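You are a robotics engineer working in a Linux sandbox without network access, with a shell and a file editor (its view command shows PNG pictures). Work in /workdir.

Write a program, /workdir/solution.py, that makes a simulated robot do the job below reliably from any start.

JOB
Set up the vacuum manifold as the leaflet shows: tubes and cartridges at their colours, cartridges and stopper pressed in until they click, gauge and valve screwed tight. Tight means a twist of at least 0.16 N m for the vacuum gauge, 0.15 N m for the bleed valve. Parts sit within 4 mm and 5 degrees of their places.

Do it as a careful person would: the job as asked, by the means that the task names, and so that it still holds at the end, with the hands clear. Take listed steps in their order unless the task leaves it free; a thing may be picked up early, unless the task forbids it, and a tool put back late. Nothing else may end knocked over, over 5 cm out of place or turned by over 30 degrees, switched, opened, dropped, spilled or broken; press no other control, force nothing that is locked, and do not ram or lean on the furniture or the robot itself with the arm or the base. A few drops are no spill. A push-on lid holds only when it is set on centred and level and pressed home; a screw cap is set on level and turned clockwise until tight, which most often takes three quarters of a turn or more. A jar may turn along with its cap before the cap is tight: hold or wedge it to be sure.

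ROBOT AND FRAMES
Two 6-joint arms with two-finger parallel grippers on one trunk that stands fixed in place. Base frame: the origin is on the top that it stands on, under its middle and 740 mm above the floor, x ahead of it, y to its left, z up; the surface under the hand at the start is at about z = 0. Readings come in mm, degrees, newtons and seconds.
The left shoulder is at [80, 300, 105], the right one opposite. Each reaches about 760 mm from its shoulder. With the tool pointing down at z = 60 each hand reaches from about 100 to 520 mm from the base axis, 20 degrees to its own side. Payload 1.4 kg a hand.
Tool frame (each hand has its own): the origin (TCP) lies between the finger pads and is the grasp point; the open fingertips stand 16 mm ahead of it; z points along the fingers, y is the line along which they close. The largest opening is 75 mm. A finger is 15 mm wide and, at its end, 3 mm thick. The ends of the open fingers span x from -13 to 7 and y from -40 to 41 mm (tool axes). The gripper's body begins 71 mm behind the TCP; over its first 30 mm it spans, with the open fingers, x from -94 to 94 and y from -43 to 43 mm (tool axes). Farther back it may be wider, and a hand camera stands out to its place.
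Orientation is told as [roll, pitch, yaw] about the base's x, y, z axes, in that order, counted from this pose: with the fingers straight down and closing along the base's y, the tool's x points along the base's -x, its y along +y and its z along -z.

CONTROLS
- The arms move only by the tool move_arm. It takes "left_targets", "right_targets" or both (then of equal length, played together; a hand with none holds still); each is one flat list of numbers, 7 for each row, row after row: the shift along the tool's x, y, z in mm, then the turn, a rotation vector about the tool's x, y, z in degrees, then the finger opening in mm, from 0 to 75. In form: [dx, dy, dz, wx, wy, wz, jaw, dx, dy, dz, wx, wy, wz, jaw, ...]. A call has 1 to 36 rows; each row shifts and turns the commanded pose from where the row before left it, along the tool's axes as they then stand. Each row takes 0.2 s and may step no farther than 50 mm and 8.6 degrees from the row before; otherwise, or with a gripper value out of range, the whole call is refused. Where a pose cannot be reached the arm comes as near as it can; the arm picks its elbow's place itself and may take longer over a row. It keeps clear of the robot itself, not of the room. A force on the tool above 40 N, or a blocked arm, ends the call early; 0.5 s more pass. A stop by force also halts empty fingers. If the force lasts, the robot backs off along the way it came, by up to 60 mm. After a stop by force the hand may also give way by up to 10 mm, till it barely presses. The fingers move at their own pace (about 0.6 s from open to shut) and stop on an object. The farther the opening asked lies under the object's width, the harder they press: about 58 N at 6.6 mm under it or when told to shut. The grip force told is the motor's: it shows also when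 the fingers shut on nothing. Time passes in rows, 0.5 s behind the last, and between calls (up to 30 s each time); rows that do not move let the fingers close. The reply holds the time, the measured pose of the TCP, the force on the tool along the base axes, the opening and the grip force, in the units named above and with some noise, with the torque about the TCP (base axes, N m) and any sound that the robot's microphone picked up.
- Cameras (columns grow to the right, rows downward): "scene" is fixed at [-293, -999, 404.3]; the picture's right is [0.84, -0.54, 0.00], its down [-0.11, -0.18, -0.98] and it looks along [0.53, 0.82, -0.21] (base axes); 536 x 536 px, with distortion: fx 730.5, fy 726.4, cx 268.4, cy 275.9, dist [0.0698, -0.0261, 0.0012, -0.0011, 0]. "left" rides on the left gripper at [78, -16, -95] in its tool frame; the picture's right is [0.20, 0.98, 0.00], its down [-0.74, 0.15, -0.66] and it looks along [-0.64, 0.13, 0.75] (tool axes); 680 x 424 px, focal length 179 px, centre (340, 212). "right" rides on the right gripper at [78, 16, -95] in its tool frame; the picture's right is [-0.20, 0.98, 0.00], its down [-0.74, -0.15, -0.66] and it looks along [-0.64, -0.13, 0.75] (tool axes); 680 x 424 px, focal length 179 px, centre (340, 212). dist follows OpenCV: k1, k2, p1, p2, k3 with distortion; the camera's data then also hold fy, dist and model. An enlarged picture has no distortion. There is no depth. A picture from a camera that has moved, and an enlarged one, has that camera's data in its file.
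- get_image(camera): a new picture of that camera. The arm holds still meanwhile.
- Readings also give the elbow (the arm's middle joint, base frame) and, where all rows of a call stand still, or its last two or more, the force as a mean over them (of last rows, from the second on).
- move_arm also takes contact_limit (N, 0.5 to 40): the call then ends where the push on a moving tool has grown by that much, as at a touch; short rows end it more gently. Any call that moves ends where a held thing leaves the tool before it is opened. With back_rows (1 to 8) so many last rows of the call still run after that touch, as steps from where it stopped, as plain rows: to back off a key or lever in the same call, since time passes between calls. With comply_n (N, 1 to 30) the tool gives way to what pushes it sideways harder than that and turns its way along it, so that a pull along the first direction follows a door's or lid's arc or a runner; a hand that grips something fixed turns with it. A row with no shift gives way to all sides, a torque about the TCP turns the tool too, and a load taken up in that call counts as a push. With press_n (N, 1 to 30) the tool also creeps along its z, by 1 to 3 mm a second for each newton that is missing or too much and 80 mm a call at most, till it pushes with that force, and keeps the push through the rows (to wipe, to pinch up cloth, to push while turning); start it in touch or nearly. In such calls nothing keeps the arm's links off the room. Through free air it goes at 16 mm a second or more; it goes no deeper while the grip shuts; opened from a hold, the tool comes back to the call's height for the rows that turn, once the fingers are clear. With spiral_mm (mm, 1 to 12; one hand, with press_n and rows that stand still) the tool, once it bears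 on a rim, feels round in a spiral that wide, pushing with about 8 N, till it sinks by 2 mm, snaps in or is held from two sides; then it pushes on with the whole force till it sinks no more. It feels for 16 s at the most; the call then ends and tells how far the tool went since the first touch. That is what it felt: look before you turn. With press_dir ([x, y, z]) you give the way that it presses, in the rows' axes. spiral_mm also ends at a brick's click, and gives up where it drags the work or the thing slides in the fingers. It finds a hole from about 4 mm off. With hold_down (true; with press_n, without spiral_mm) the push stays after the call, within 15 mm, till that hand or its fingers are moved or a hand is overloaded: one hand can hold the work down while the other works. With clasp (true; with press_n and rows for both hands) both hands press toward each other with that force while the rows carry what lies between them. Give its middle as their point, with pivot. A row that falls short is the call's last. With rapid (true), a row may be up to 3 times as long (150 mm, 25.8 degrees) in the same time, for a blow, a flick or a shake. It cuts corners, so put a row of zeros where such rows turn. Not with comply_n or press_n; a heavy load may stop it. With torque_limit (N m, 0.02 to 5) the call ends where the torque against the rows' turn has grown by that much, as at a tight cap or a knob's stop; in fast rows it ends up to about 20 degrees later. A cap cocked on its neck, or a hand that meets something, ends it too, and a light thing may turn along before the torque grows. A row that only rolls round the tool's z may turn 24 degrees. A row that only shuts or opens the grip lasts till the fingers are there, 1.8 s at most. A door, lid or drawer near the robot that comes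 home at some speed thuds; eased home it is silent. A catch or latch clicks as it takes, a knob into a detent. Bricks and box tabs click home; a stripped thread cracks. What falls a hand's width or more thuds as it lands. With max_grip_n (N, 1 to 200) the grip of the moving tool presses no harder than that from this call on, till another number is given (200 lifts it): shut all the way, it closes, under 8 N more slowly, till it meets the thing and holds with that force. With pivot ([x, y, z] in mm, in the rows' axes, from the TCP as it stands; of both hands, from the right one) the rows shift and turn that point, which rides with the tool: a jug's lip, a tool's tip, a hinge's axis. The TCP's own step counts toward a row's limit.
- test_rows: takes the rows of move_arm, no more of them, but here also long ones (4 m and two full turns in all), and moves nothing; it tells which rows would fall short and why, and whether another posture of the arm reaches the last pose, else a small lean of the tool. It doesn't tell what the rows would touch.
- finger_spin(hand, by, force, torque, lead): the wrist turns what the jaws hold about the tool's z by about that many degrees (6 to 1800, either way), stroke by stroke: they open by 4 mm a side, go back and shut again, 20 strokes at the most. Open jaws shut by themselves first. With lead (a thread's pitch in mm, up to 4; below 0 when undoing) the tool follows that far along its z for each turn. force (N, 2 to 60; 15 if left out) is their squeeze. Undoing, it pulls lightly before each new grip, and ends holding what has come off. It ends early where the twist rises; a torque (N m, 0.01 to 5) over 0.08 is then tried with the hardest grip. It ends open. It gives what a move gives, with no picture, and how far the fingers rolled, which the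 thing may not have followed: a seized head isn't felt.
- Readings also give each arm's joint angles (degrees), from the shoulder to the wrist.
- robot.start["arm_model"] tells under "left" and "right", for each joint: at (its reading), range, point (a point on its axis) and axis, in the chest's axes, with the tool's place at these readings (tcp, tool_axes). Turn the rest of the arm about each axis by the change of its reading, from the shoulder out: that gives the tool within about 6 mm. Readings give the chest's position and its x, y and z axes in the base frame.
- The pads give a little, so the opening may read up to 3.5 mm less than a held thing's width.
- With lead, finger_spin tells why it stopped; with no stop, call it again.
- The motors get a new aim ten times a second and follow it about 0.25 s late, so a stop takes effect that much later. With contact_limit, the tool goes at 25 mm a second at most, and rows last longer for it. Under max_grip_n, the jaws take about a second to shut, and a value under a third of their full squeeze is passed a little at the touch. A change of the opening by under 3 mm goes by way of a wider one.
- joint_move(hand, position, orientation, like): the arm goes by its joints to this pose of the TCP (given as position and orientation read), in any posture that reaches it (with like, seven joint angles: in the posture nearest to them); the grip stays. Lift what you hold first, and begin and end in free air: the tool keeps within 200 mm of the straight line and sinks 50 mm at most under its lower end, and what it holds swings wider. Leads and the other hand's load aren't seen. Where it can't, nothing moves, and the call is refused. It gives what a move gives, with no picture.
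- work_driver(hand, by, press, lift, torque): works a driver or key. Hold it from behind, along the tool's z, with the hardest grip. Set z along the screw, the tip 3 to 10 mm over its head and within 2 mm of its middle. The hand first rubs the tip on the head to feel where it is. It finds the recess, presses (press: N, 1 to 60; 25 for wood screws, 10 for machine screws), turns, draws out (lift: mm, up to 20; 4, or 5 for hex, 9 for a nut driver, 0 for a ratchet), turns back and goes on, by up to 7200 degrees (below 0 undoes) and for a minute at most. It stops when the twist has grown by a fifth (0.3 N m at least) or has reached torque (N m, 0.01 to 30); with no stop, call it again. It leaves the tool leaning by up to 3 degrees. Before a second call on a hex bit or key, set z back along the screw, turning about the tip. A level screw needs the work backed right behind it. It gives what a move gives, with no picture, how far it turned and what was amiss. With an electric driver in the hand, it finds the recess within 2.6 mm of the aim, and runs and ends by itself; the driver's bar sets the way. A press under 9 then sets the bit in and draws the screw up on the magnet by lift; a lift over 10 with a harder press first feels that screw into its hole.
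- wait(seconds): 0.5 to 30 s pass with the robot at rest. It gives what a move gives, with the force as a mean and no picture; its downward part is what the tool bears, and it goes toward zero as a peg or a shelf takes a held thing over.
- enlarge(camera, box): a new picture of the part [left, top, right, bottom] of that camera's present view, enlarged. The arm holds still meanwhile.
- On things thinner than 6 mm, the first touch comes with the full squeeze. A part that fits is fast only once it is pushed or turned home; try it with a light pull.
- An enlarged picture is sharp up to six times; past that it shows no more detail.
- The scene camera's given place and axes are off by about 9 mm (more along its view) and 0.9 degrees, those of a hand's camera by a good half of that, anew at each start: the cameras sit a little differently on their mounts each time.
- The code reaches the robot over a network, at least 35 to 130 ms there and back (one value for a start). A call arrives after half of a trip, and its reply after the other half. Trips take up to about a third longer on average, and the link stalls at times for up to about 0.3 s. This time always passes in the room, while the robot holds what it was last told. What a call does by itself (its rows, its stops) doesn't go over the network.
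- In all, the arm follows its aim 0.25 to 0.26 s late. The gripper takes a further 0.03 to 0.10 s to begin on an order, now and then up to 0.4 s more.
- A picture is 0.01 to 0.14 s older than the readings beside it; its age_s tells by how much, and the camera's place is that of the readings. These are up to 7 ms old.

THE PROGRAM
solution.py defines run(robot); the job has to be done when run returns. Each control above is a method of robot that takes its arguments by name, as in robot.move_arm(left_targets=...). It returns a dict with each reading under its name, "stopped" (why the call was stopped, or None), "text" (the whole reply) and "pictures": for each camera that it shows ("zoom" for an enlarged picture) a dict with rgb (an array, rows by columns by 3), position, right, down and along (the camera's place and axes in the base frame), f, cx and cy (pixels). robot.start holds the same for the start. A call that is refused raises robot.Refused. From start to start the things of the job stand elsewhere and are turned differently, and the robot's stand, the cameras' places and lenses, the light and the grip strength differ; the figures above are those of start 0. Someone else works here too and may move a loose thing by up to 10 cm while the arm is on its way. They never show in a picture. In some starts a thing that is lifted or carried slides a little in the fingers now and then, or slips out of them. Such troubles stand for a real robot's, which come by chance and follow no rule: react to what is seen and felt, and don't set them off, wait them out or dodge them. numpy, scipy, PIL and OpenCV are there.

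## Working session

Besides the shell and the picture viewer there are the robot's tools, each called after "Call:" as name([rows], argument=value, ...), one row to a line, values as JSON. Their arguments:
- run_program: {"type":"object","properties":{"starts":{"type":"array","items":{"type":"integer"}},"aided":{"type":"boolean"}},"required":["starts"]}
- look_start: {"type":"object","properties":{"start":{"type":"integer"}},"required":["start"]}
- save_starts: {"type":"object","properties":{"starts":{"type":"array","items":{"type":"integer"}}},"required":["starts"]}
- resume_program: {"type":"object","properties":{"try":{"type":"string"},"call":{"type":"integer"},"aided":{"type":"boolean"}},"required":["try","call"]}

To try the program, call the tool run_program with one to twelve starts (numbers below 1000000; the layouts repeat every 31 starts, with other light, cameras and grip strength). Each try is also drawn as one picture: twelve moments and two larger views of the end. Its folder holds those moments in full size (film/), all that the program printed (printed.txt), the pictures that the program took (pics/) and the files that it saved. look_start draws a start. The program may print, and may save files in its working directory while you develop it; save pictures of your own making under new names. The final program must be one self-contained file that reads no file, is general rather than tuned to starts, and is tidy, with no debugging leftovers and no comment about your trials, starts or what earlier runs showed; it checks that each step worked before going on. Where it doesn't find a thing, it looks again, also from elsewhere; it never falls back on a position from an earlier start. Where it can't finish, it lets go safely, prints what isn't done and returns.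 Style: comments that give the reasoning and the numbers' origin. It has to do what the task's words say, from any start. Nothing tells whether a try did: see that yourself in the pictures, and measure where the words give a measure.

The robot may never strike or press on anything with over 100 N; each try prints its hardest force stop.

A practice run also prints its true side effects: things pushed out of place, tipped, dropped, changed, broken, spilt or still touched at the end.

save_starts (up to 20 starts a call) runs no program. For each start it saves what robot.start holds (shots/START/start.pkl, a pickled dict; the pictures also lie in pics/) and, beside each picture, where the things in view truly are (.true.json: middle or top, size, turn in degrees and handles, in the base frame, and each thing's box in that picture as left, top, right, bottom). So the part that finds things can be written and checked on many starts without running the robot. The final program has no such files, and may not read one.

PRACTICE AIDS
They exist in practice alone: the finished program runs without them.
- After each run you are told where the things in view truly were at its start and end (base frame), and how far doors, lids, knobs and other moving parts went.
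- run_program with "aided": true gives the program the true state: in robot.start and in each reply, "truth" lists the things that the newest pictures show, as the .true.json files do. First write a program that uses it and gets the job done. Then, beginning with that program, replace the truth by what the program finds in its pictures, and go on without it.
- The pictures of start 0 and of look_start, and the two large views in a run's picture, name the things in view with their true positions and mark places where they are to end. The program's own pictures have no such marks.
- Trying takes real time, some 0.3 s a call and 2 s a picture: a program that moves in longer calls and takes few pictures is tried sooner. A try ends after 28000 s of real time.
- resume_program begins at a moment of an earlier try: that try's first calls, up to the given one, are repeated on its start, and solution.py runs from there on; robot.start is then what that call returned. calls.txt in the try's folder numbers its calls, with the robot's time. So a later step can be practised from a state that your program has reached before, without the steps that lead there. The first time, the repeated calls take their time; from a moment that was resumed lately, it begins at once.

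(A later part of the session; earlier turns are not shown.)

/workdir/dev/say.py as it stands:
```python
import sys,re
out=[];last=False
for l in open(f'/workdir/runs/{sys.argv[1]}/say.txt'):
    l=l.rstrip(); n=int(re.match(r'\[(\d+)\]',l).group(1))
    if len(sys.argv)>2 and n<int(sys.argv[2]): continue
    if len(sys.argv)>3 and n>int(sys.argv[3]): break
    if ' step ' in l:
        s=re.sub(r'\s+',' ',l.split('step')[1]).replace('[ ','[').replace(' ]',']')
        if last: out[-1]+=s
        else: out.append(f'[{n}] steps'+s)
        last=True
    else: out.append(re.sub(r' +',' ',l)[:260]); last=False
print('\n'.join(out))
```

```bash
cd /workdir; python3 dev/say.py 039_start8 0 2000 | grep "EXP\|along \|plan\|stop" | cut -c1-260 | head -70
```

```text
[977] plan red cartridge 17.9 hops 2 right slant -105 w 15.5 24.5 first 2.0
[989] EXP margin 5.578256310415355
[996] EXP down 8 [0.6 1. 5.9] [([328.0, -204.0, 29.0], 168.0, 88)] F [-2.1 -6.2 18.6] T [-0.26, 0.22, 0.02] 8.0 block 0.98 [-0.6 0.6 -0.5] [ 0.2 -0.2 0.2]
[998] EXP down 16 [0.4 1. 8.2] [([329.0, -204.0, 27.0], 168.0, 88)] F [ -3.2 -10.9 25. ] T [-0.25, 0.28, 0.06] 6.9 block 0.99 [-2.8 0.2 -3.4] [-0.5 -0.5 0.3]
[1000] EXP down 23 [15.2 1.6 9.8] [([344.0, -206.0, 16.0], 175.0, 89)] F [ 1.3 -8. 13.9] T [-0.09, 0.15, 0.08] 6.1 block 0.46 [10.9 -3.2 1.5] [-1.5 1.3 3.2]
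[1002] EXP down 29 [22.3 0.5 8.4] [([345.0, -207.0, 11.0], 149.0, 92)] F [-0.2 -6.7 15.1] T [-0.18, 0.05, 0.03] 6.3 block 0.18 [11.3 -7.2 -0.4] [ 0.1 -2.9 3.8]
[1004] EXP up [([329.0, -203.0, 26.0], 163.0, 93)] F [ 5.3 -0.6 0. ] T [0.06, -0.03, -0.06] 6.5 block 0.99 [0.3 0.7 0.6] [0.3 0. 0.2]
[1004] EXP margin 17.829698230396914
[1011] EXP down 8 [4.5 1.4 3.2] [([334.0, -206.0, 12.0], 163.0, 91)] F [-1.9 1.2 2. ] T [-0.19, 0.13, 0.08] 6.7 block 0.99 [-2. 0.8 0.6] [-0.1 -0.1 0.2]
[1013] EXP down 16 [-0. 1.5 4.7] [([380.0, -225.0, 9.0], 156.0, 88)] F [ 0.4 -4.5 14.6] T [-0.18, 0.27, 0.05] 6.7 block 0.99 [-0.7 1.1 -0.5] [ 0.2 -0.1 0.2]
[1015] EXP down 23 [-1.7 1.6 7.9] [([380.0, -225.0, 9.0], 156.0, 88)] F [ -2.1 -10.2 25.4] T [-0.27, 0.41, 0.06] 6.7 block 0.99 [-2.5 1.3 -3.4] [-0.5 -0.2 0.3]
[1016] [1510s r ] F [-3.2 -6.3 16.8] T [-0.22, 0.23, 0.09] e [-0.6 2.5 16.9] [ 2.2 -0.3 -0.3] w 6.5 stops so far: 1, the hardest at 43 N | stopped in row 2 (right hand): the force on the tool passed its limit at 43 N (the readings are from after the stop); the
[1016] TROUBLE the right arm was stopped: stopped in row 2 (right hand): the force on the tool passed its limit at 43 N (the readings are from after the stop); the commanded pose is now the measured one
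[1017] plan red cartridge 16.6 hops 2 right slant 115 w 15.5 24.5 first 2.3
[1031] plan red cartridge 16.6 hops 2 right slant 127 w 15.5 24.5 first 2.3
[1042] EXP margin 45.48046126910681
[1049] EXP down 8 [ 7.8 12.2 10.6] [([381.0, -219.0, 23.0], 140.0, 110)] F [-0.3 -0.1 13. ] T [-0.01, 0.1, -0.05] 6.5 block 0.9 [-4.5 -1.9 -1.1] [-0.5 -0.7 -0.7]
[1051] EXP down 16 [10.4 17.2 14.9] [([386.0, -209.0, 33.0], 131.0, 133)] F [-2.2 1.7 15.3] T [-0.09, 0.14, -0.06] 6.3 block 0.62 [-2.9 4.4 -2.9] [-1.6 -0. 0.2]
[1053] EXP down 23 [10.1 17.6 17.4] [([388.0, -209.0, 33.0], 132.0, 134)] F [-3.5 -1.5 24.3] T [-0.28, 0.28, -0.06] 6.3 block 0.91 [-3.9 2.9 -7.4] [-3.1 -0.7 0.4]
[1055] EXP down 29 [ 7.8 19.3 20.5] [([388.0, -209.0, 33.0], 132.0, 133)] F [-10.9 -4.2 32.8] T [-0.37, 0.35, -0.07] 6.3 block 0.97 [-6.9 4.5 -8.9] [-1.4 -1. -0.6]
[1057] EXP up [([376.0, -225.0, 9.0], 155.0, 88)] F [ 1.2 0.5 -2.9] T [0.06, -0.01, 0.02] 6.3 block 0.88 [-0.8 -0.2 1.3] [-0.3 -0.3 -1.2]
[1057] EXP margin 42.28489644473844
[1064] EXP down 8 [0.1 1.7 6.3] [([377.0, -224.0, 9.0], 156.0, 87)] F [-5.3 -7.5 22.8] T [-0.02, 0.27, 0.05] 6.5 block 0.88 [-4.7 1.2 -3.8] [-0.9 -0.3 -0.7]
[1066] EXP down 16 [-1. 3.5 10.1] [([379.0, -222.0, 9.0], 156.0, 87)] F [-11.9 -10. 35.3] T [0.01, 0.39, 0.06] 6.5 block 0.9 [-8.1 1.7 -8.4] [-1.5 -0.4 -0.3]
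[1068] EXP up [([376.0, -218.0, 9.0], 156.0, 88)] F [-1.8 -0.9 -2.8] T [0.11, -0.02, -0.02] 6.3 block 0.92 [-1. 0.9 1. ] [-0.2 -0.3 -1.1]
```

```bash
cd /workdir; cat dev/conf.py; wc -l src/*; cat src/j_job.py
```

```text
SURVEY = False
RESUME = {8: "/workdir/runs/031_start8/c977.pkl", 9: "/workdir/runs/031_start9/cartridge.pkl"}[int(os.getcwd().split("start")[1].split("_")[0])] if "runs" in os.getcwd() else None
if RESUME and "start8" in RESUME:
    Job.review = lambda *a: None
    def _t(job, arm, label, fixture):
        shot = job.finder.screen(arm.zoom(bounds(fixture.model, fixture.pose), 10), fixture)
        fit = fit_landmark(fixture.model, shot, fixture.pose, 12)
        job.finder.show("exp " + label, fixture.model, shot, fit)
        say("EXP", label, [(t["centre"], t.get("yaw"), t.get("tilt")) for t in DEV["truth"] or [] if "block" in t["name"] or ("red" in t["name"] and "artr" in t["name"])], "F", arm.force, "T", arm.torque.round(2).tolist(), arm.width, "block", round(fit.good, 2), (fit.pose - fixture.pose)[:3, 3], np.degrees(log6(inv(fixture.pose) @ fit.pose)[3:]))
    def _l(self, arm):
        thing = arm.held
        start, (fixture,) = arm.tool, self.finder.touched(thing)
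        thing.seat = None
        axes = rest_axes(thing.model, thing.pose)
        s = np.sign(put(inv(axes), fixture.pose[:3, 3])[1])  # block on this side of y
        fl = vec(37, 0, 0)
        moves = dict(rolldown=slide(0, -6 * s, -12) @ turn(X, 28 * s), yawout=turn(Z, 20 * s, fl), rollout=turn(X, 25 * s), rollin=turn(X, -25 * s), tipup=turn(Y, 25, fl),
                     yawdown=turn(Y, -20, fl) @ turn(Z, 15 * s, fl), flangeout=turn(Z, -15 * s, -fl), out=slide(0, -20 * s, 0), along=slide(20, 0, 0))
        arm.held = None
        arm.jaws(arm.choice.opening)
        arm.line(slide(0, 0, 25) @ start)
        arm.jaws(7)
        rolls = axes @ turn(X, np.arange(-30, 31, 3)) @ inv(axes) @ start
        level = rolls[abs(rolls[:, 2, 1]).argmin()]
        for x in (30, -22):
            tool = slide(put(axes, (x, -1.0 * s, 7)) - put(level, (1, 0, 16))) @ level
            say("EXP margin", margin(inverse(arm.side, tool)))
            arm.line(slide(0, 0, 20) @ tool)
            arm.creep([slide(0, 0, h) @ tool for h in (14, 9, 5, 2)])
            for down in (8, 16, 23, 29, 35):
                miss = arm.step(slide(0, 0, -down) @ tool)
                _t(self, arm, f"down {down} {miss}", fixture)
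                if down - miss[2] > 18 or arm.force[2] > 27: break
            arm.line(slide(0, 0, 20) @ tool)
            _t(self, arm, f"up", fixture)
        raise SystemError("end of experiment")
    ORDER = "rollin rollout tipup rolldown".split()
    Job.lift = _l
    Job.withdraw = lambda self: None
   220 src/a_geo.py
   327 src/b_vision.py
   195 src/c_parts.py
   101 src/d_calib.py
   216 src/e_room.py
   414 src/f_arm.py
   834 src/g_find.py
   285 src/h_plan.py
   533 src/j_job.py
   119 src/y_dev.py
    68 src/z_dev.py
  3312 total
# ---------------------------------------------------------------------------------------------
# The job

STEPS = (("rack",), ("tube",), ("lid",), ("gauge", "valve"), ("stopcock", "stopper"), ("cartridge",))
PATIENCE = 14  # how often one thing may be taken up
# Squeeze (N) for the thin-walled parts; all else takes the full one.
SQUEEZE = {"tube": 35, "cartridge": 40}
# The pads slip at a twist of about squeeze times radius: with these, at 0.45 N m, so no thread is overloaded.
SCREW_SQUEEZE = {"valve": 37, "gauge": 24}
TIGHT = 0.27  # N m: the 0.16 that the job asks for, and 0.11 for the joints' friction in the reading
# Where a tip is tried, from where its hole shows: toward the camera, which is the less certain way, and across.
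AIMS = [(0, 0), (0, 0), (1, 0), (-1, 0), (0, 0.8), (0, -0.8), (2, 0), (-2, 0)]
SLACK = 3.3  # degrees by which a lever may be askew: the job's 5, less twice the error of a picture
CLICKING = ("stopper", "cartridge")
# Heights (mm) and forces (N) with which they are pressed in. A cartridge rubs from the start and clicks at about 5 N.
PRESSES = [(4, 2), (1, 3), (-1, 4.5), (-1, 6.5), (-1, 9), (-1, 12), (-1, 15)]


class Job:
    def __init__(self, robot):
        self.room, self.calibration = Room(), Calibration()
        self.arms = [Arm(robot, name, self.room, self.calibration) for name in ("left", "right")]
        self.arms[0].other, self.arms[1].other = self.arms[1], self.arms[0]
        self.finder = Finder(self.arms, self.room, self.calibration)
        self.goes, self.presses = collections.Counter(), collections.Counter()

    def prepare(self):
        """Draws the arms in, measures the cameras on their mounts and finds everything."""
        for arm in self.arms:
            arm.jaw = 75.0
            arm.travel(PARK)
            for change in (0, 25, -25):
                if change:
                    arm.travel(PARK + (0, 0, 0, -12, change, change))
                if arm.find_fingers():
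                    break
        self.finder.find_all()
        for arm in self.arms:
            arm.choose_aside()

    # Where things belong

    def goals(self, thing):
        if thing.kind in ("rack", "lid"):  # the tank stands across the robot's view, its -y to the front
            tank, z = self.room.one("tank"), IN_TANK[thing.kind]
            return [Place(tank.pose @ slide(0, 0, z), tank, max(TANK_TOP - z, LID_LIP), final=True)]
        # Where the fingers cannot go down into the tank, a tube slides the last bit through the rack.
        return [Place(slide(0, 0, up) @ pose, seat, depth - up, ANY_SPIN, up / 6, True)
                for seat, pose, depth in self.finder.sockets(thing.kind, thing.colour) if self.room.vacant(pose, thing)
                for up in ((1.5, 8, 16, 26) if thing.kind == "tube" else (0,))]

    def socket(self, thing):
        """The goal in which a part already stands, if any."""
        if thing.seat is not None and thing.seat.kind in ("rack", "lid"):
            return next((p for p in self.goals(thing) if norm(thing.pose[:3, 3] - p.pose[:3, 3]) < 8), None)
        return None

    def stopovers(self, thing):
        holes = [] if thing.kind in LANDMARKS else self.finder.holes(thing.kind)
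        return stopovers(thing, self.room, holes, self.arms[0].random)

    def plan(self, thing):
        """The next carry of a thing: (arm, grip, tool pose, place). A lying cartridge always takes two."""
        socket, best = self.socket(thing), None
        for tries, enough in ((0, 12), (1, 22), (4, 0)):
            option = plan(self.arms, thing, [socket] if socket else self.goals(thing), lambda: self.stopovers(thing), tries)
            best = option if best is None or option[0] < best[0] else best
            if best[0] < enough + 7 * (thing.kind == "cartridge") or thing.seat is not None or thing.kind in LANDMARKS:
                break
        if best[1] is None:
            thing.tried.append((0, GRIPS[thing.kind][0]))  # other things first: they may be in the way
            raise Trouble(f"no grip takes the {thing.name}")
        return best[1:]

    def askew(self, stopcock):
        """By how much a standing stopcock has to be turned for its lever to face the labels."""
        return wrap(heading(stopcock.seat.pose[:3, 0]) - heading(stopcock.pose[:3, 0]))

    # Taking and leaving

    def pick(self, arm, thing, grip, tool):
        """Takes hold of a thing."""
        arm.other.stand_aside()
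        thing.tried.append((arm.side, grip))
        arm.jaw = grip.opening
        arm.travel(tool @ slide(-STANDOFF * grip.way))
        before, fresh, thing.fresh = thing.middle, thing.fresh, False
        if not self.finder.check(arm, thing) and not fresh:
            raise Lost(thing, "does not show at its place")
        if norm(thing.middle - before) > 9:
            raise Trouble(f"the {thing.name} has moved")
        tools = resting(thing, thing.pose).poses() @ grip.tool
        tool = tools[distance(tools, tool)[1].argmin()]
        flipped = thing.kind == "stopcock" and (tool @ grip.pose)[:3, 1] @ thing.pose[:3, 1] < 0
        pose = tool @ grip.pose @ turn(Z, 180 * flipped)
        tool = slide(0, 0, max(0, 1.0 - arm.lowest(tool, grip.opening))) @ tool
        arm.creep([tool @ slide(-back * grip.way) for back in (30, 20, 12, 6)])
        miss = arm.step(tool)
        if miss[2] > 2 and arm.lowest(tool, grip.opening) < 6:  # the table is a little higher than it seemed
            tool, pose = slide(0, 0, miss[2] + 0.5) @ np.array([tool, pose])
            miss = arm.step(tool)
        for _ in range(2):
            if norm(miss) > 2.5:
                arm.make_up(tool)
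                miss = arm.step(tool)
        if norm(miss) > 3.5:
            raise Trouble(f"something holds the {arm.name} hand back")
        # The pads centre the thing and turn it into line; along them it stays as the hand has met it.
        offset = log6(slide(-grip.point) @ inv(arm.tool) @ tool @ slide(grip.point)) * (1, 0, 1, 0, 1, 0)
        arm.jaws(0, max_grip_n=SQUEEZE.get(thing.kind, 200 if grip.width else 30))
        say("   closed", arm.width, "of", grip.width, "grip", arm.squeeze)  #dbg
        if not (grip.width - 4.5 < arm.width < grip.width + 2 if grip.width else arm.width > 2.5):
            arm.jaws(grip.opening)
            raise Lost(thing, "was missed by the fingers")
        arm.held, arm.choice, arm.closed = thing, grip, min(arm.width, grip.width + 5)
        arm.grip = slide(grip.point) @ exp6(offset) @ slide(-grip.point) @ inv(tool) @ pose
        arm.grips, thing.pose = [arm.grip], arm.tool @ arm.grip

    def lift(self, arm):
        thing = arm.held
        start, touched = arm.tool, self.finder.touched(thing)
        depth, thing.seat, thing.depth, thing.landmark = thing.depth, None, 0.0, None
        arm.line(slide(0, 0, depth + LIFT) @ start, 10.0)
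        for fixture, force in itertools.product(touched, (12, 18, 24)):
            if self.finder.came_along(arm, fixture):
                self.pry(arm, fixture, start, force)
                arm.line(slide(0, 0, LIFT) @ start, 10.0)
            else:
                break
        self.finder.check_grip(arm)

    def pry(self, arm, fixture, tool, force):
        """Frees a part that is wedged on a fixture's edge: presses it down there and rocks it, the table backing that."""
        arm.line(tool, 10.0)
        axes = rest_axes(arm.held.model, arm.held.pose)
        phase = np.linspace(0, 2 * np.pi, 13)
        poses = axes @ turn(Y, 12 * np.sin(phase)) @ inv(axes) @ tool
        arm.send(arm.braced(poses, force))

    def bring(self, arm, place):
        """Takes the held thing to above a place. Returns the pose that it is to have there."""
        thing = arm.held
        costs = rate(arm, thing, place, [arm.choice.at(arm.grip)])[0]
        if not np.isfinite(costs.min()):
            costs = rate(arm, thing, place, [arm.choice])[0]
        if thing.kind == "stopcock" and place.final:  # spares some turning afterwards
            costs += 1.5 * (place.spins != 0) + abs(wrap(place.spins)) / 60
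        pose, seat = place.poses()[costs.argmin()], place.seat
        arm.travel(slide(0, 0, place.depth + LIFT) @ pose @ inv(arm.grip))
        self.finder.check_grip(arm)
        if seat is not None and seat.kind != "tank":
            relative = inv(seat.pose) @ pose
            self.finder.check_large(arm, seat, 6)
            pose = seat.pose @ relative
        return pose

    def leave(self, arm, thing, place, pose):
        """Lets go, draws the fingers back and makes sure that the thing stands or lies as it should."""
        arm.held = None
        arm.jaws(arm.choice.opening)
        arm.line(arm.tool @ slide(-STANDOFF * arm.choice.way))
        thing.seat, thing.depth, thing.tried = place.seat, place.depth, []
        if thing.kind in LANDMARKS:
            thing.pose = levelled(thing.pose, pose[2, 3])
        elif thing.kind == "tube" and place.final:
            thing.pose = self.goals(thing)[0].pose @ slide(0, 0, -1.5)
        elif place.seat is not None:
            thing.pose = pose
        # What stays at its depth without a click through two full pressings had clicked before.
        thing.done = place.final and thing.kind != "stopcock" and (
            thing.kind not in CLICKING or arm.clicked or self.presses[thing.name] > 1)
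        if place.seat is not None and place.seat.kind == "tank":
            return self.check_seating(arm, thing, pose)
        if not self.finder.check(arm, thing):
            raise Lost(thing, "does not show where it was left")
        say("   left", thing.name, thing.pose[:3, 3] - pose[:3, 3])  #dbg

    def check_seating(self, arm, thing, pose):
        """The rack or the lid is in if no corner is more than 3.5 mm too high: on the rim it would be 6 or more."""
        fit = self.finder.check_large(arm, thing)
        if not fit:
            raise Lost(thing, "does not show where it was left")
        offsets = put(inv(pose) @ fit.pose, corners((-100, -45, 0), (100, 45, 0)))
        say("   seating", offsets.mean(0), offsets[::2, 2])  #dbg
        thing.done = abs(offsets[:, 2]).max() < 3.5 and norm(offsets.mean(0)[:2]) < 6
        if thing.done:  # what follows needs both arms to be exact here
            self.finder.acquaint([thing], 560)
        elif offsets[:, 2].min() < -3.5:
            thing.seat, thing.depth = None, 0.0
            raise Lost(self.room.one("tank"), "is not around the " + thing.name)

    # Putting in

    def lay(self, arm, pose):
        """Sets the held thing down on the table."""
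        arm.creep([slide(0, 0, height) @ pose @ inv(arm.grip) for height in (10, 6)])
        for height in (3, 0.3):
            if arm.step(slide(0, 0, height) @ pose @ inv(arm.grip))[2] > 2:
                break

    def sink(self, arm, pose, top, bottom):
        """Lowers the held thing from one height above its pose to another. Returns whether nothing stopped it."""
        heights = [top - 4, top - 9] + list(np.arange(top - 16, bottom, -16))
        for height in [h for h in heights if h > bottom + 1] + [bottom]:
            lag = arm.step(slide(0, 0, height) @ pose @ inv(arm.grip))[2]
            if lag > 4.5: DEV["contact"](self, arm, pose)  #dbg
            if lag > 4.5 and not self.wiggle(arm, pose, height + lag):
                DEV["contact"](self, arm, pose)  #dbg
                return False
        return True

    def wiggle(self, arm, pose, height):
        """Circles and twists a thing that has caught on a rim, bearing lightly on it. Returns whether it went in."""
        phase = np.linspace(0, 4 * np.pi, 21)
        radius = (4 if arm.held.kind == "tube" else 2.5) * np.sin(phase / 4)
        twist = np.sin(1.5 * phase) * (1 if arm.held.kind in LANDMARKS else 7)
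        poses = slide(np.c_[radius * np.cos(phase), radius * np.sin(phase), 0 * phase + height - 1]) @ pose @ turn(Z, twist)
        arm.send(arm.braced(poses @ inv(arm.grip), 2.5))
        say("   wiggled", arm.held.pose[:3, 3] - pose[:3, 3] - height * Z)  #dbg
        return arm.held.pose[2, 3] - pose[2, 3] < height - 2.2

    def press_home(self, arm, pose):
        """Pushes ever harder, and no further than to the click. Returns whether the tip is in its socket.
< truncated lines 276-296 >
...rm.held, arm.held.kind
        mouth = place.seat.pose[2, 3] + RACK_TOP - pose[2, 3] if place.seat.kind == "rack" else place.depth
        sight = (arm.tool @ arm.eye)[:3, 3] - thing.pose[:3, 3]
        toward = unit(sight * (1, 1, 0))
        slope = toward * min(norm(sight[:2]) / max(sight[2], 1), 0.6) * (kind != "tube") + Z
        catch = 2.8 if kind == "tube" else 1.4  # from so far off, a tip slides in by its own round end or chamfer
        clicks = place.final and kind in CLICKING
        bottom = 3 if clicks else 1.5 if place.final and kind in THREADS else 0  # a thread begins 3 mm up
        arm.clicked = False

        def tool_at(height, aim):
            return slide(mouth * Z + height * slope) @ aim @ inv(arm.grip)

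        seen = pose
        for k, (along, across) in enumerate(AIMS):
            if k or mouth < place.depth:
                arm.line(slide(0, 0, mouth + 17) @ seen @ inv(arm.grip), 10.0)
            arm.creep([tool_at(height, seen) for height in (12, 7.5)])
            seen = self.finder.take_aim(arm, place.seat, pose)
            aim = slide(catch * (along * toward + across * np.cross(Z, toward))) @ seen
            miss = arm.creep([tool_at(height, aim) for height in (4.5, 2)])
            if norm(miss[:2]) > 0.8 * catch:
                arm.creep([tool_at(1.3, aim)])
            arm.step(tool_at(-1, aim))
            if (kind == "cartridge" and clicks or self.sink(arm, aim, mouth, bottom)) and (
                    not clicks or self.press_home(arm, aim)):
                return seen
            say("   BLOCKED")  #dbg
        arm.line(slide(0, 0, place.depth + LIFT) @ pose @ inv(arm.grip), 10.0)
        raise Trouble(f"the {thing.name} does not go into its hole")

    def ease_in(self, arm, place, pose):
        """Brings the rack or the lid into the tank's mouth, which leaves it only a millimetre or two.

        Its near corner dips in first, well inside; then it is drawn against both walls and levelled.
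        """
        signs = np.sign(put(inv(pose), arm_base(arm.side))[:2])
        corner = np.r_[signs * (100, 41), 0]

        def tool_at(inward, depth, lean):
            tilt = turn(X, -signs[1] * 5 * lean, corner) @ turn(Y, signs[0] * 2 * lean, corner)
            return pose @ slide(*(-signs * inward), place.depth - depth) @ tilt @ inv(arm.grip)

        for inward in (5, 8, 3):
            arm.creep([tool_at(inward, depth, 1) for depth in (-10, -6, -2)])
            for args in ((inward, 3.5, 1), (-5, 3.5, 1), (-5, 4, 0.5), (-4, 4.5, 0)):
                arm.step(tool_at(*args))
            if arm.held.kind == "lid":
                if arm.step(tool_at(0, place.depth + 2, 0))[2] < 4:
                    return
            elif arm.step(tool_at(-2, 11, 0))[2] < 4.5 and self.sink(arm, pose, place.depth - 11, 0):
                return
            say("   BLOCKED")  #dbg
            arm.line(tool_at(0, -LIFT, 0), 10.0)
            self.finder.check_grip(arm)
        raise Lost(place.seat, f"does not take the {arm.held.name}")

    # Turning

    def screw(self, arm, pose):
        """Turns the held gauge or valve clockwise, stroke by stroke, until it is tight.

        Within the arms' reach the fingers can hardly ever point straight down at the lid, so the wrist's
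        own roll is of no use: the whole hand swings round the thread.
        """
        thing, bias = arm.held, arm.bias
        _, last, first = arcs(arm, thing, pose, [arm.choice.at(arm.grip)])[0]
        first, last, turned, start = max(first, 0), min(last, 0), 0, 0
        say("   arc", first, last)  #dbg
        if first - last < 25:
            raise Trouble(f"there is no room to turn the {thing.name}")
        while turned < 2200:  # twice the thread's three turns
            arm.held, arm.jaw, arm.bias = thing, 0.0, bias
            # The fingers take hold 2 mm up, and so bear on the thread with some 3 N; more if it does not take.
            height = 0 if turned < 1300 else -3
            stopped = arm.swing(pose, last, height, torque_limit=0.24, max_grip_n=SCREW_SQUEEZE[thing.kind])["stopped"]
            turned, start = turned + max(start - arm.spin(pose), 30), first
            say("   stroke", round(turned), "Tz", arm.torque[2], "F", arm.force, thing.pose[:3, 3] - pose[:3, 3], arm.width, arm.squeeze)  #dbg
            tight = False
            if stopped and arm.spin(pose) > last + 8:  # a stop takes the load off: the twist is built up again
                arm.swing(pose, max(last, arm.spin(pose) - 15), height, still=3)
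                tight = arm.torque[2] > TIGHT
                say("   confirm Tz", arm.torque[2])  #dbg
            arm.held, arm.jaw = None, min(75.0, arm.choice.opening + 5)
            arm.swing(pose, 0 if tight else first, 2)
            if tight:
                return
            if turned < 250:  # not yet held by its thread, it must not be pushed askew
                arm.creep([slide(0, 0, 2) @ pose @ turn(Z, first) @ inv(arm.grip)] * 2)
        thing.pose, thing.seat, thing.depth = pose, self.room.one("lid"), 10.0
        raise Lost(thing, "does not get tight")

    def twist_grip(self, stopcock):
        """How best to turn a standing stopcock: (arm, grip, least and greatest angle)."""
        wanted = self.askew(stopcock)
        options = [(cost + abs(wanted - np.clip(wanted, least, most)) / 12 + 2 * ((arm.side, grip) in stopcock.tried),
                    arm, grip, least, most) for arm in self.arms
                   for grip, (cost, least, most) in zip(TWIST_GRIPS, arcs(arm, stopcock, stopcock.pose, TWIST_GRIPS))]
        best = min(options, key=lambda option: option[0])
        say("twist", round(wanted), best[1].name, best[2].slant, best[2].width, *best[3:], round(best[0], 1))  #dbg
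        if not np.isfinite(best[0]):
            raise Trouble("no grip turns the stopcock")
        return best[1:]

    def face_front(self, stopcock):
        """Turns a stopcock as far toward the front as one stroke goes: by its cartridge, if that covers it."""
        thing = next((t for t in self.room.of_kind("cartridge")
                      if t.done and norm(t.pose[:2, 3] - stopcock.pose[:2, 3]) < 8), stopcock)
        if thing is stopcock:
            arm, grip, least, most = self.twist_grip(stopcock)
            tool = thing.pose @ grip.tool
        else:
            (arm, grip, tool, _), least, most = self.plan(thing), -10, 10
        place = self.socket(thing)
        self.pick(arm, thing, grip, tool)
        pose = levelled(thing.pose, thing.pose[2, 3])
        angle = np.clip(self.askew(stopcock), least - 3, most + 3)
        arm.swing(pose, angle, 0)
        if abs(angle - arm.spin(pose)) > 0.8:
            arm.swing(pose, 2 * angle - arm.spin(pose), 0)
        arm.clicked, angle = thing.done, arm.spin(pose)
        self.leave(arm, thing, place, pose @ turn(Z, angle))
        if thing is not stopcock:
            stopcock.pose = stopcock.pose @ turn(Z, angle)
            if not self.finder.look_again(stopcock):
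                raise Lost(stopcock, "does not show under its cartridge")

    # The whole

    def deliver(self, arm, place):
        """Takes the held thing to a place and leaves it there."""
        thing, pose = arm.held, self.bring(arm, place)
        if place.seat is None:
            self.lay(arm, pose)
        elif place.seat.kind == "tank":
            self.ease_in(arm, place, pose)
        else:
            pose = self.insert(arm, place, pose)
        if place.final and thing.kind in THREADS:
            self.screw(arm, pose)
        self.leave(arm, thing, place, pose)

    def advance(self, thing):
        """Takes a thing one step nearer to being done."""
        socket = self.socket(thing)
        if socket and thing.kind in ("tube", "stopcock"):
            thing.done = thing.kind == "tube" or abs(self.askew(thing)) < 2.2
            say("   askew", round(self.askew(thing), 1))  #dbg
            return thing.done or self.face_front(thing)
        arm, grip, tool, place = self.plan(thing)
        self.pick(arm, thing, grip, tool)
        if socket and place.final:  # it only has to be made fast
            pose = socket.pose @ turn(Z, arm.spin(socket.pose))
            if thing.kind in THREADS:
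                self.screw(arm, pose)
            else:
                arm.clicked = False
                if not self.press_home(arm, pose):
                    arm.line(arm.tool)
            return self.leave(arm, thing, place, pose)
        self.lift(arm)
        self.deliver(arm, place)

    def put_down(self, arm):
        """Leaves the held thing at the handiest free place."""
        thing, grip = arm.held, arm.choice.at(arm.grip)
        if thing.seat is not None:  # it has not been lifted
            return self.leave(arm, thing, Place(thing.pose, thing.seat, thing.depth), thing.pose)
        if arm.clearance(arm.tool[None], arm.width, arm.load)[0] < 8:
            arm.line(slide(0, 0, 25) @ arm.tool, 10.0)
        places = sorted(self.stopovers(thing), key=lambda place: rate(arm, thing, place, [grip], False).min())
        for place in places[:40]:
            if np.isfinite(rate(arm, thing, place, [grip]).min()):
                tried = thing.tried
                self.deliver(arm, place)
                thing.tried = tried
                return
        self.let_down(arm, [place for place in places if place.seat is None])

    def let_down(self, arm, places, count=1500):
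        """The last resort: holds the thing in any attitude, as low over the bare table as can be, and lets go."""
        thing, r = arm.held, arm.random.uniform(-1, 1, (3, count))
        middle = put(arm.grip, put(inv(thing.pose), thing.middle))
        tools = turn(Z, 180 * r[0]) @ turn(X, 30 * r[1]) @ turn(Y, 75 * r[2]) @ TOOL_DOWN
        spots = np.array([place.pose[:3, 3] for place in places] or [thing.middle])
        tools[:, :3, 3] = arm.random.choice(spots, count) - tools[:, :3, :3] @ middle
        tools[:, 2, 3] += 4 - arm.lowest(tools, arm.choice.opening, arm.load)
        tools = tools[margin(inverse(arm.side, stages(tools, 0)[:3])).min(0) > 3]
        tools = tools[np.argsort(put(tools, middle)[:, 2])][:100]
        for tool in tools[arm.clearance(tools, arm.choice.opening, arm.load) > 6][:1] if len(tools) else ():
            arm.travel(slide(0, 0, LIFT) @ tool)
            arm.line(tool)
            return self.leave(arm, thing, Place(thing.pose), thing.pose)
        raise Trouble(f"there is no place to put the {thing.name} down")

    def recover(self, trouble):
        """Frees the hands and finds again what was lost."""
        for _ in range(4):
            say("TROUBLE", trouble)  #dbg
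            print(DEV["calls"], trouble)  #dbg
            try:
                for arm in self.arms:
                    if arm.crowded:
                        arm.other.choose_aside()
                        arm.other.stand_aside()
                    if arm.held is not None:
                        self.put_down(arm)
                    else:
                        arm.retreat()
                if isinstance(trouble, Lost):
                    self.finder.refind(trouble.thing, trouble.dropped)
                return
            except Trouble as further:
                trouble = further if isinstance(further, Lost) or not isinstance(trouble, Lost) else trouble
        raise trouble

    def complete(self, kinds):
        """Does one step of the leaflet: first what is begun, then what stands upright, last what gave trouble."""
        while True:
            things = [t for t in self.room.things if t.kind in kinds and not t.done]
            if not things:
                break
            thing = min(things, key=lambda t: (not self.socket(t), len(t.tried), t.seat is None))
            self.goes[thing.name] += 1 / (5 if thing.kind == "stopcock" else 1)
            if self.goes[thing.name] > PATIENCE:
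                raise Trouble(f"the {thing.name} does not get into its place")
            DEV["cap"](self)  #dbg
            try:
                self.advance(thing)
            except Trouble as trouble:
                if DEV["skip"](self, thing, trouble): continue  #dbg
                self.recover(trouble)
            DEV["mark"](self, thing)  #dbg
        if any(kind in kinds for kind, _ in self.finder.missing()):
            raise Trouble("a part was not found")

    def review(self, kinds, slack):
        """Looks at the parts on the lid once more: a neighbour may have been bumped. A lever may be askew by slack."""
        lid = self.room.one("lid")
        arm = self.finder.nearest_arm(lid.middle)
        with contextlib.suppress(Trouble):
            arm.other.stand_aside()
            self.finder.look_at(arm, put(lid.pose, corners((-100, -30, LID_TOP), (100, 30, 110))), 240, along=unit(X - Z))
        for thing in [t for t in self.room.things if t.seat is lid and t.kind in kinds]:
            if not self.finder.check(arm, thing):
                self.recover(Lost(thing, "does not show at its place"))
            elif thing.kind == "stopcock" and abs(self.askew(thing)) > slack and self.finder.look_again(thing):
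                thing.done = abs(self.askew(thing)) <= slack
            say("REVIEW", thing.name, put(inv(lid.pose), thing.pose[:3, 3]), angle_between(thing.pose[:3, 2], Z).round(1), round(self.askew(thing), 1) if thing.kind == "stopcock" and thing.seat else "")  #dbg

    def undone(self):
        """Names of all that is not done."""
        return ([t.name for t in self.room.things if not t.done and any(t.kind in kinds for kinds in STEPS)]
                + [" ".join(filter(None, key[::-1])) + " (not found)" for key in self.finder.missing()]
                + [kind + " (not found)" for kind in ("tank", "rack", "lid") if self.room.one(kind) is None])

    def assemble(self):
        if not all(map(self.room.one, ("tank", "rack", "lid"))):
            raise Trouble("the manifold was not found")
        for _ in range(3):
            for kinds in STEPS:
                if "cartridge" in kinds:  # under them the levers are hard to get at
                    self.review(("stopcock",), SLACK - 0.5)
                    self.complete(("stopcock",))
                self.complete(kinds)
            self.review(sum(STEPS[3:], ()), SLACK)
            if not self.undone():
                return

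    def withdraw(self):
        """Leaves both hands empty and away from the work."""
        for arm in self.arms:
            try:
                if arm.held is not None:
                    self.put_down(arm)
                arm.retreat()
                arm.travel(arm.aside)
            except Trouble as trouble:
                print("while withdrawing:", trouble)


def run(robot):
    job = Job(robot)
    try:
        job.prepare()
        job.assemble()
    except (Trouble, robot.Refused) as trouble:
        print("stopped:", trouble)
    job.withdraw()
    print("not done: " + ", ".join(job.undone()) if job.undone() else "the manifold is set up")
```

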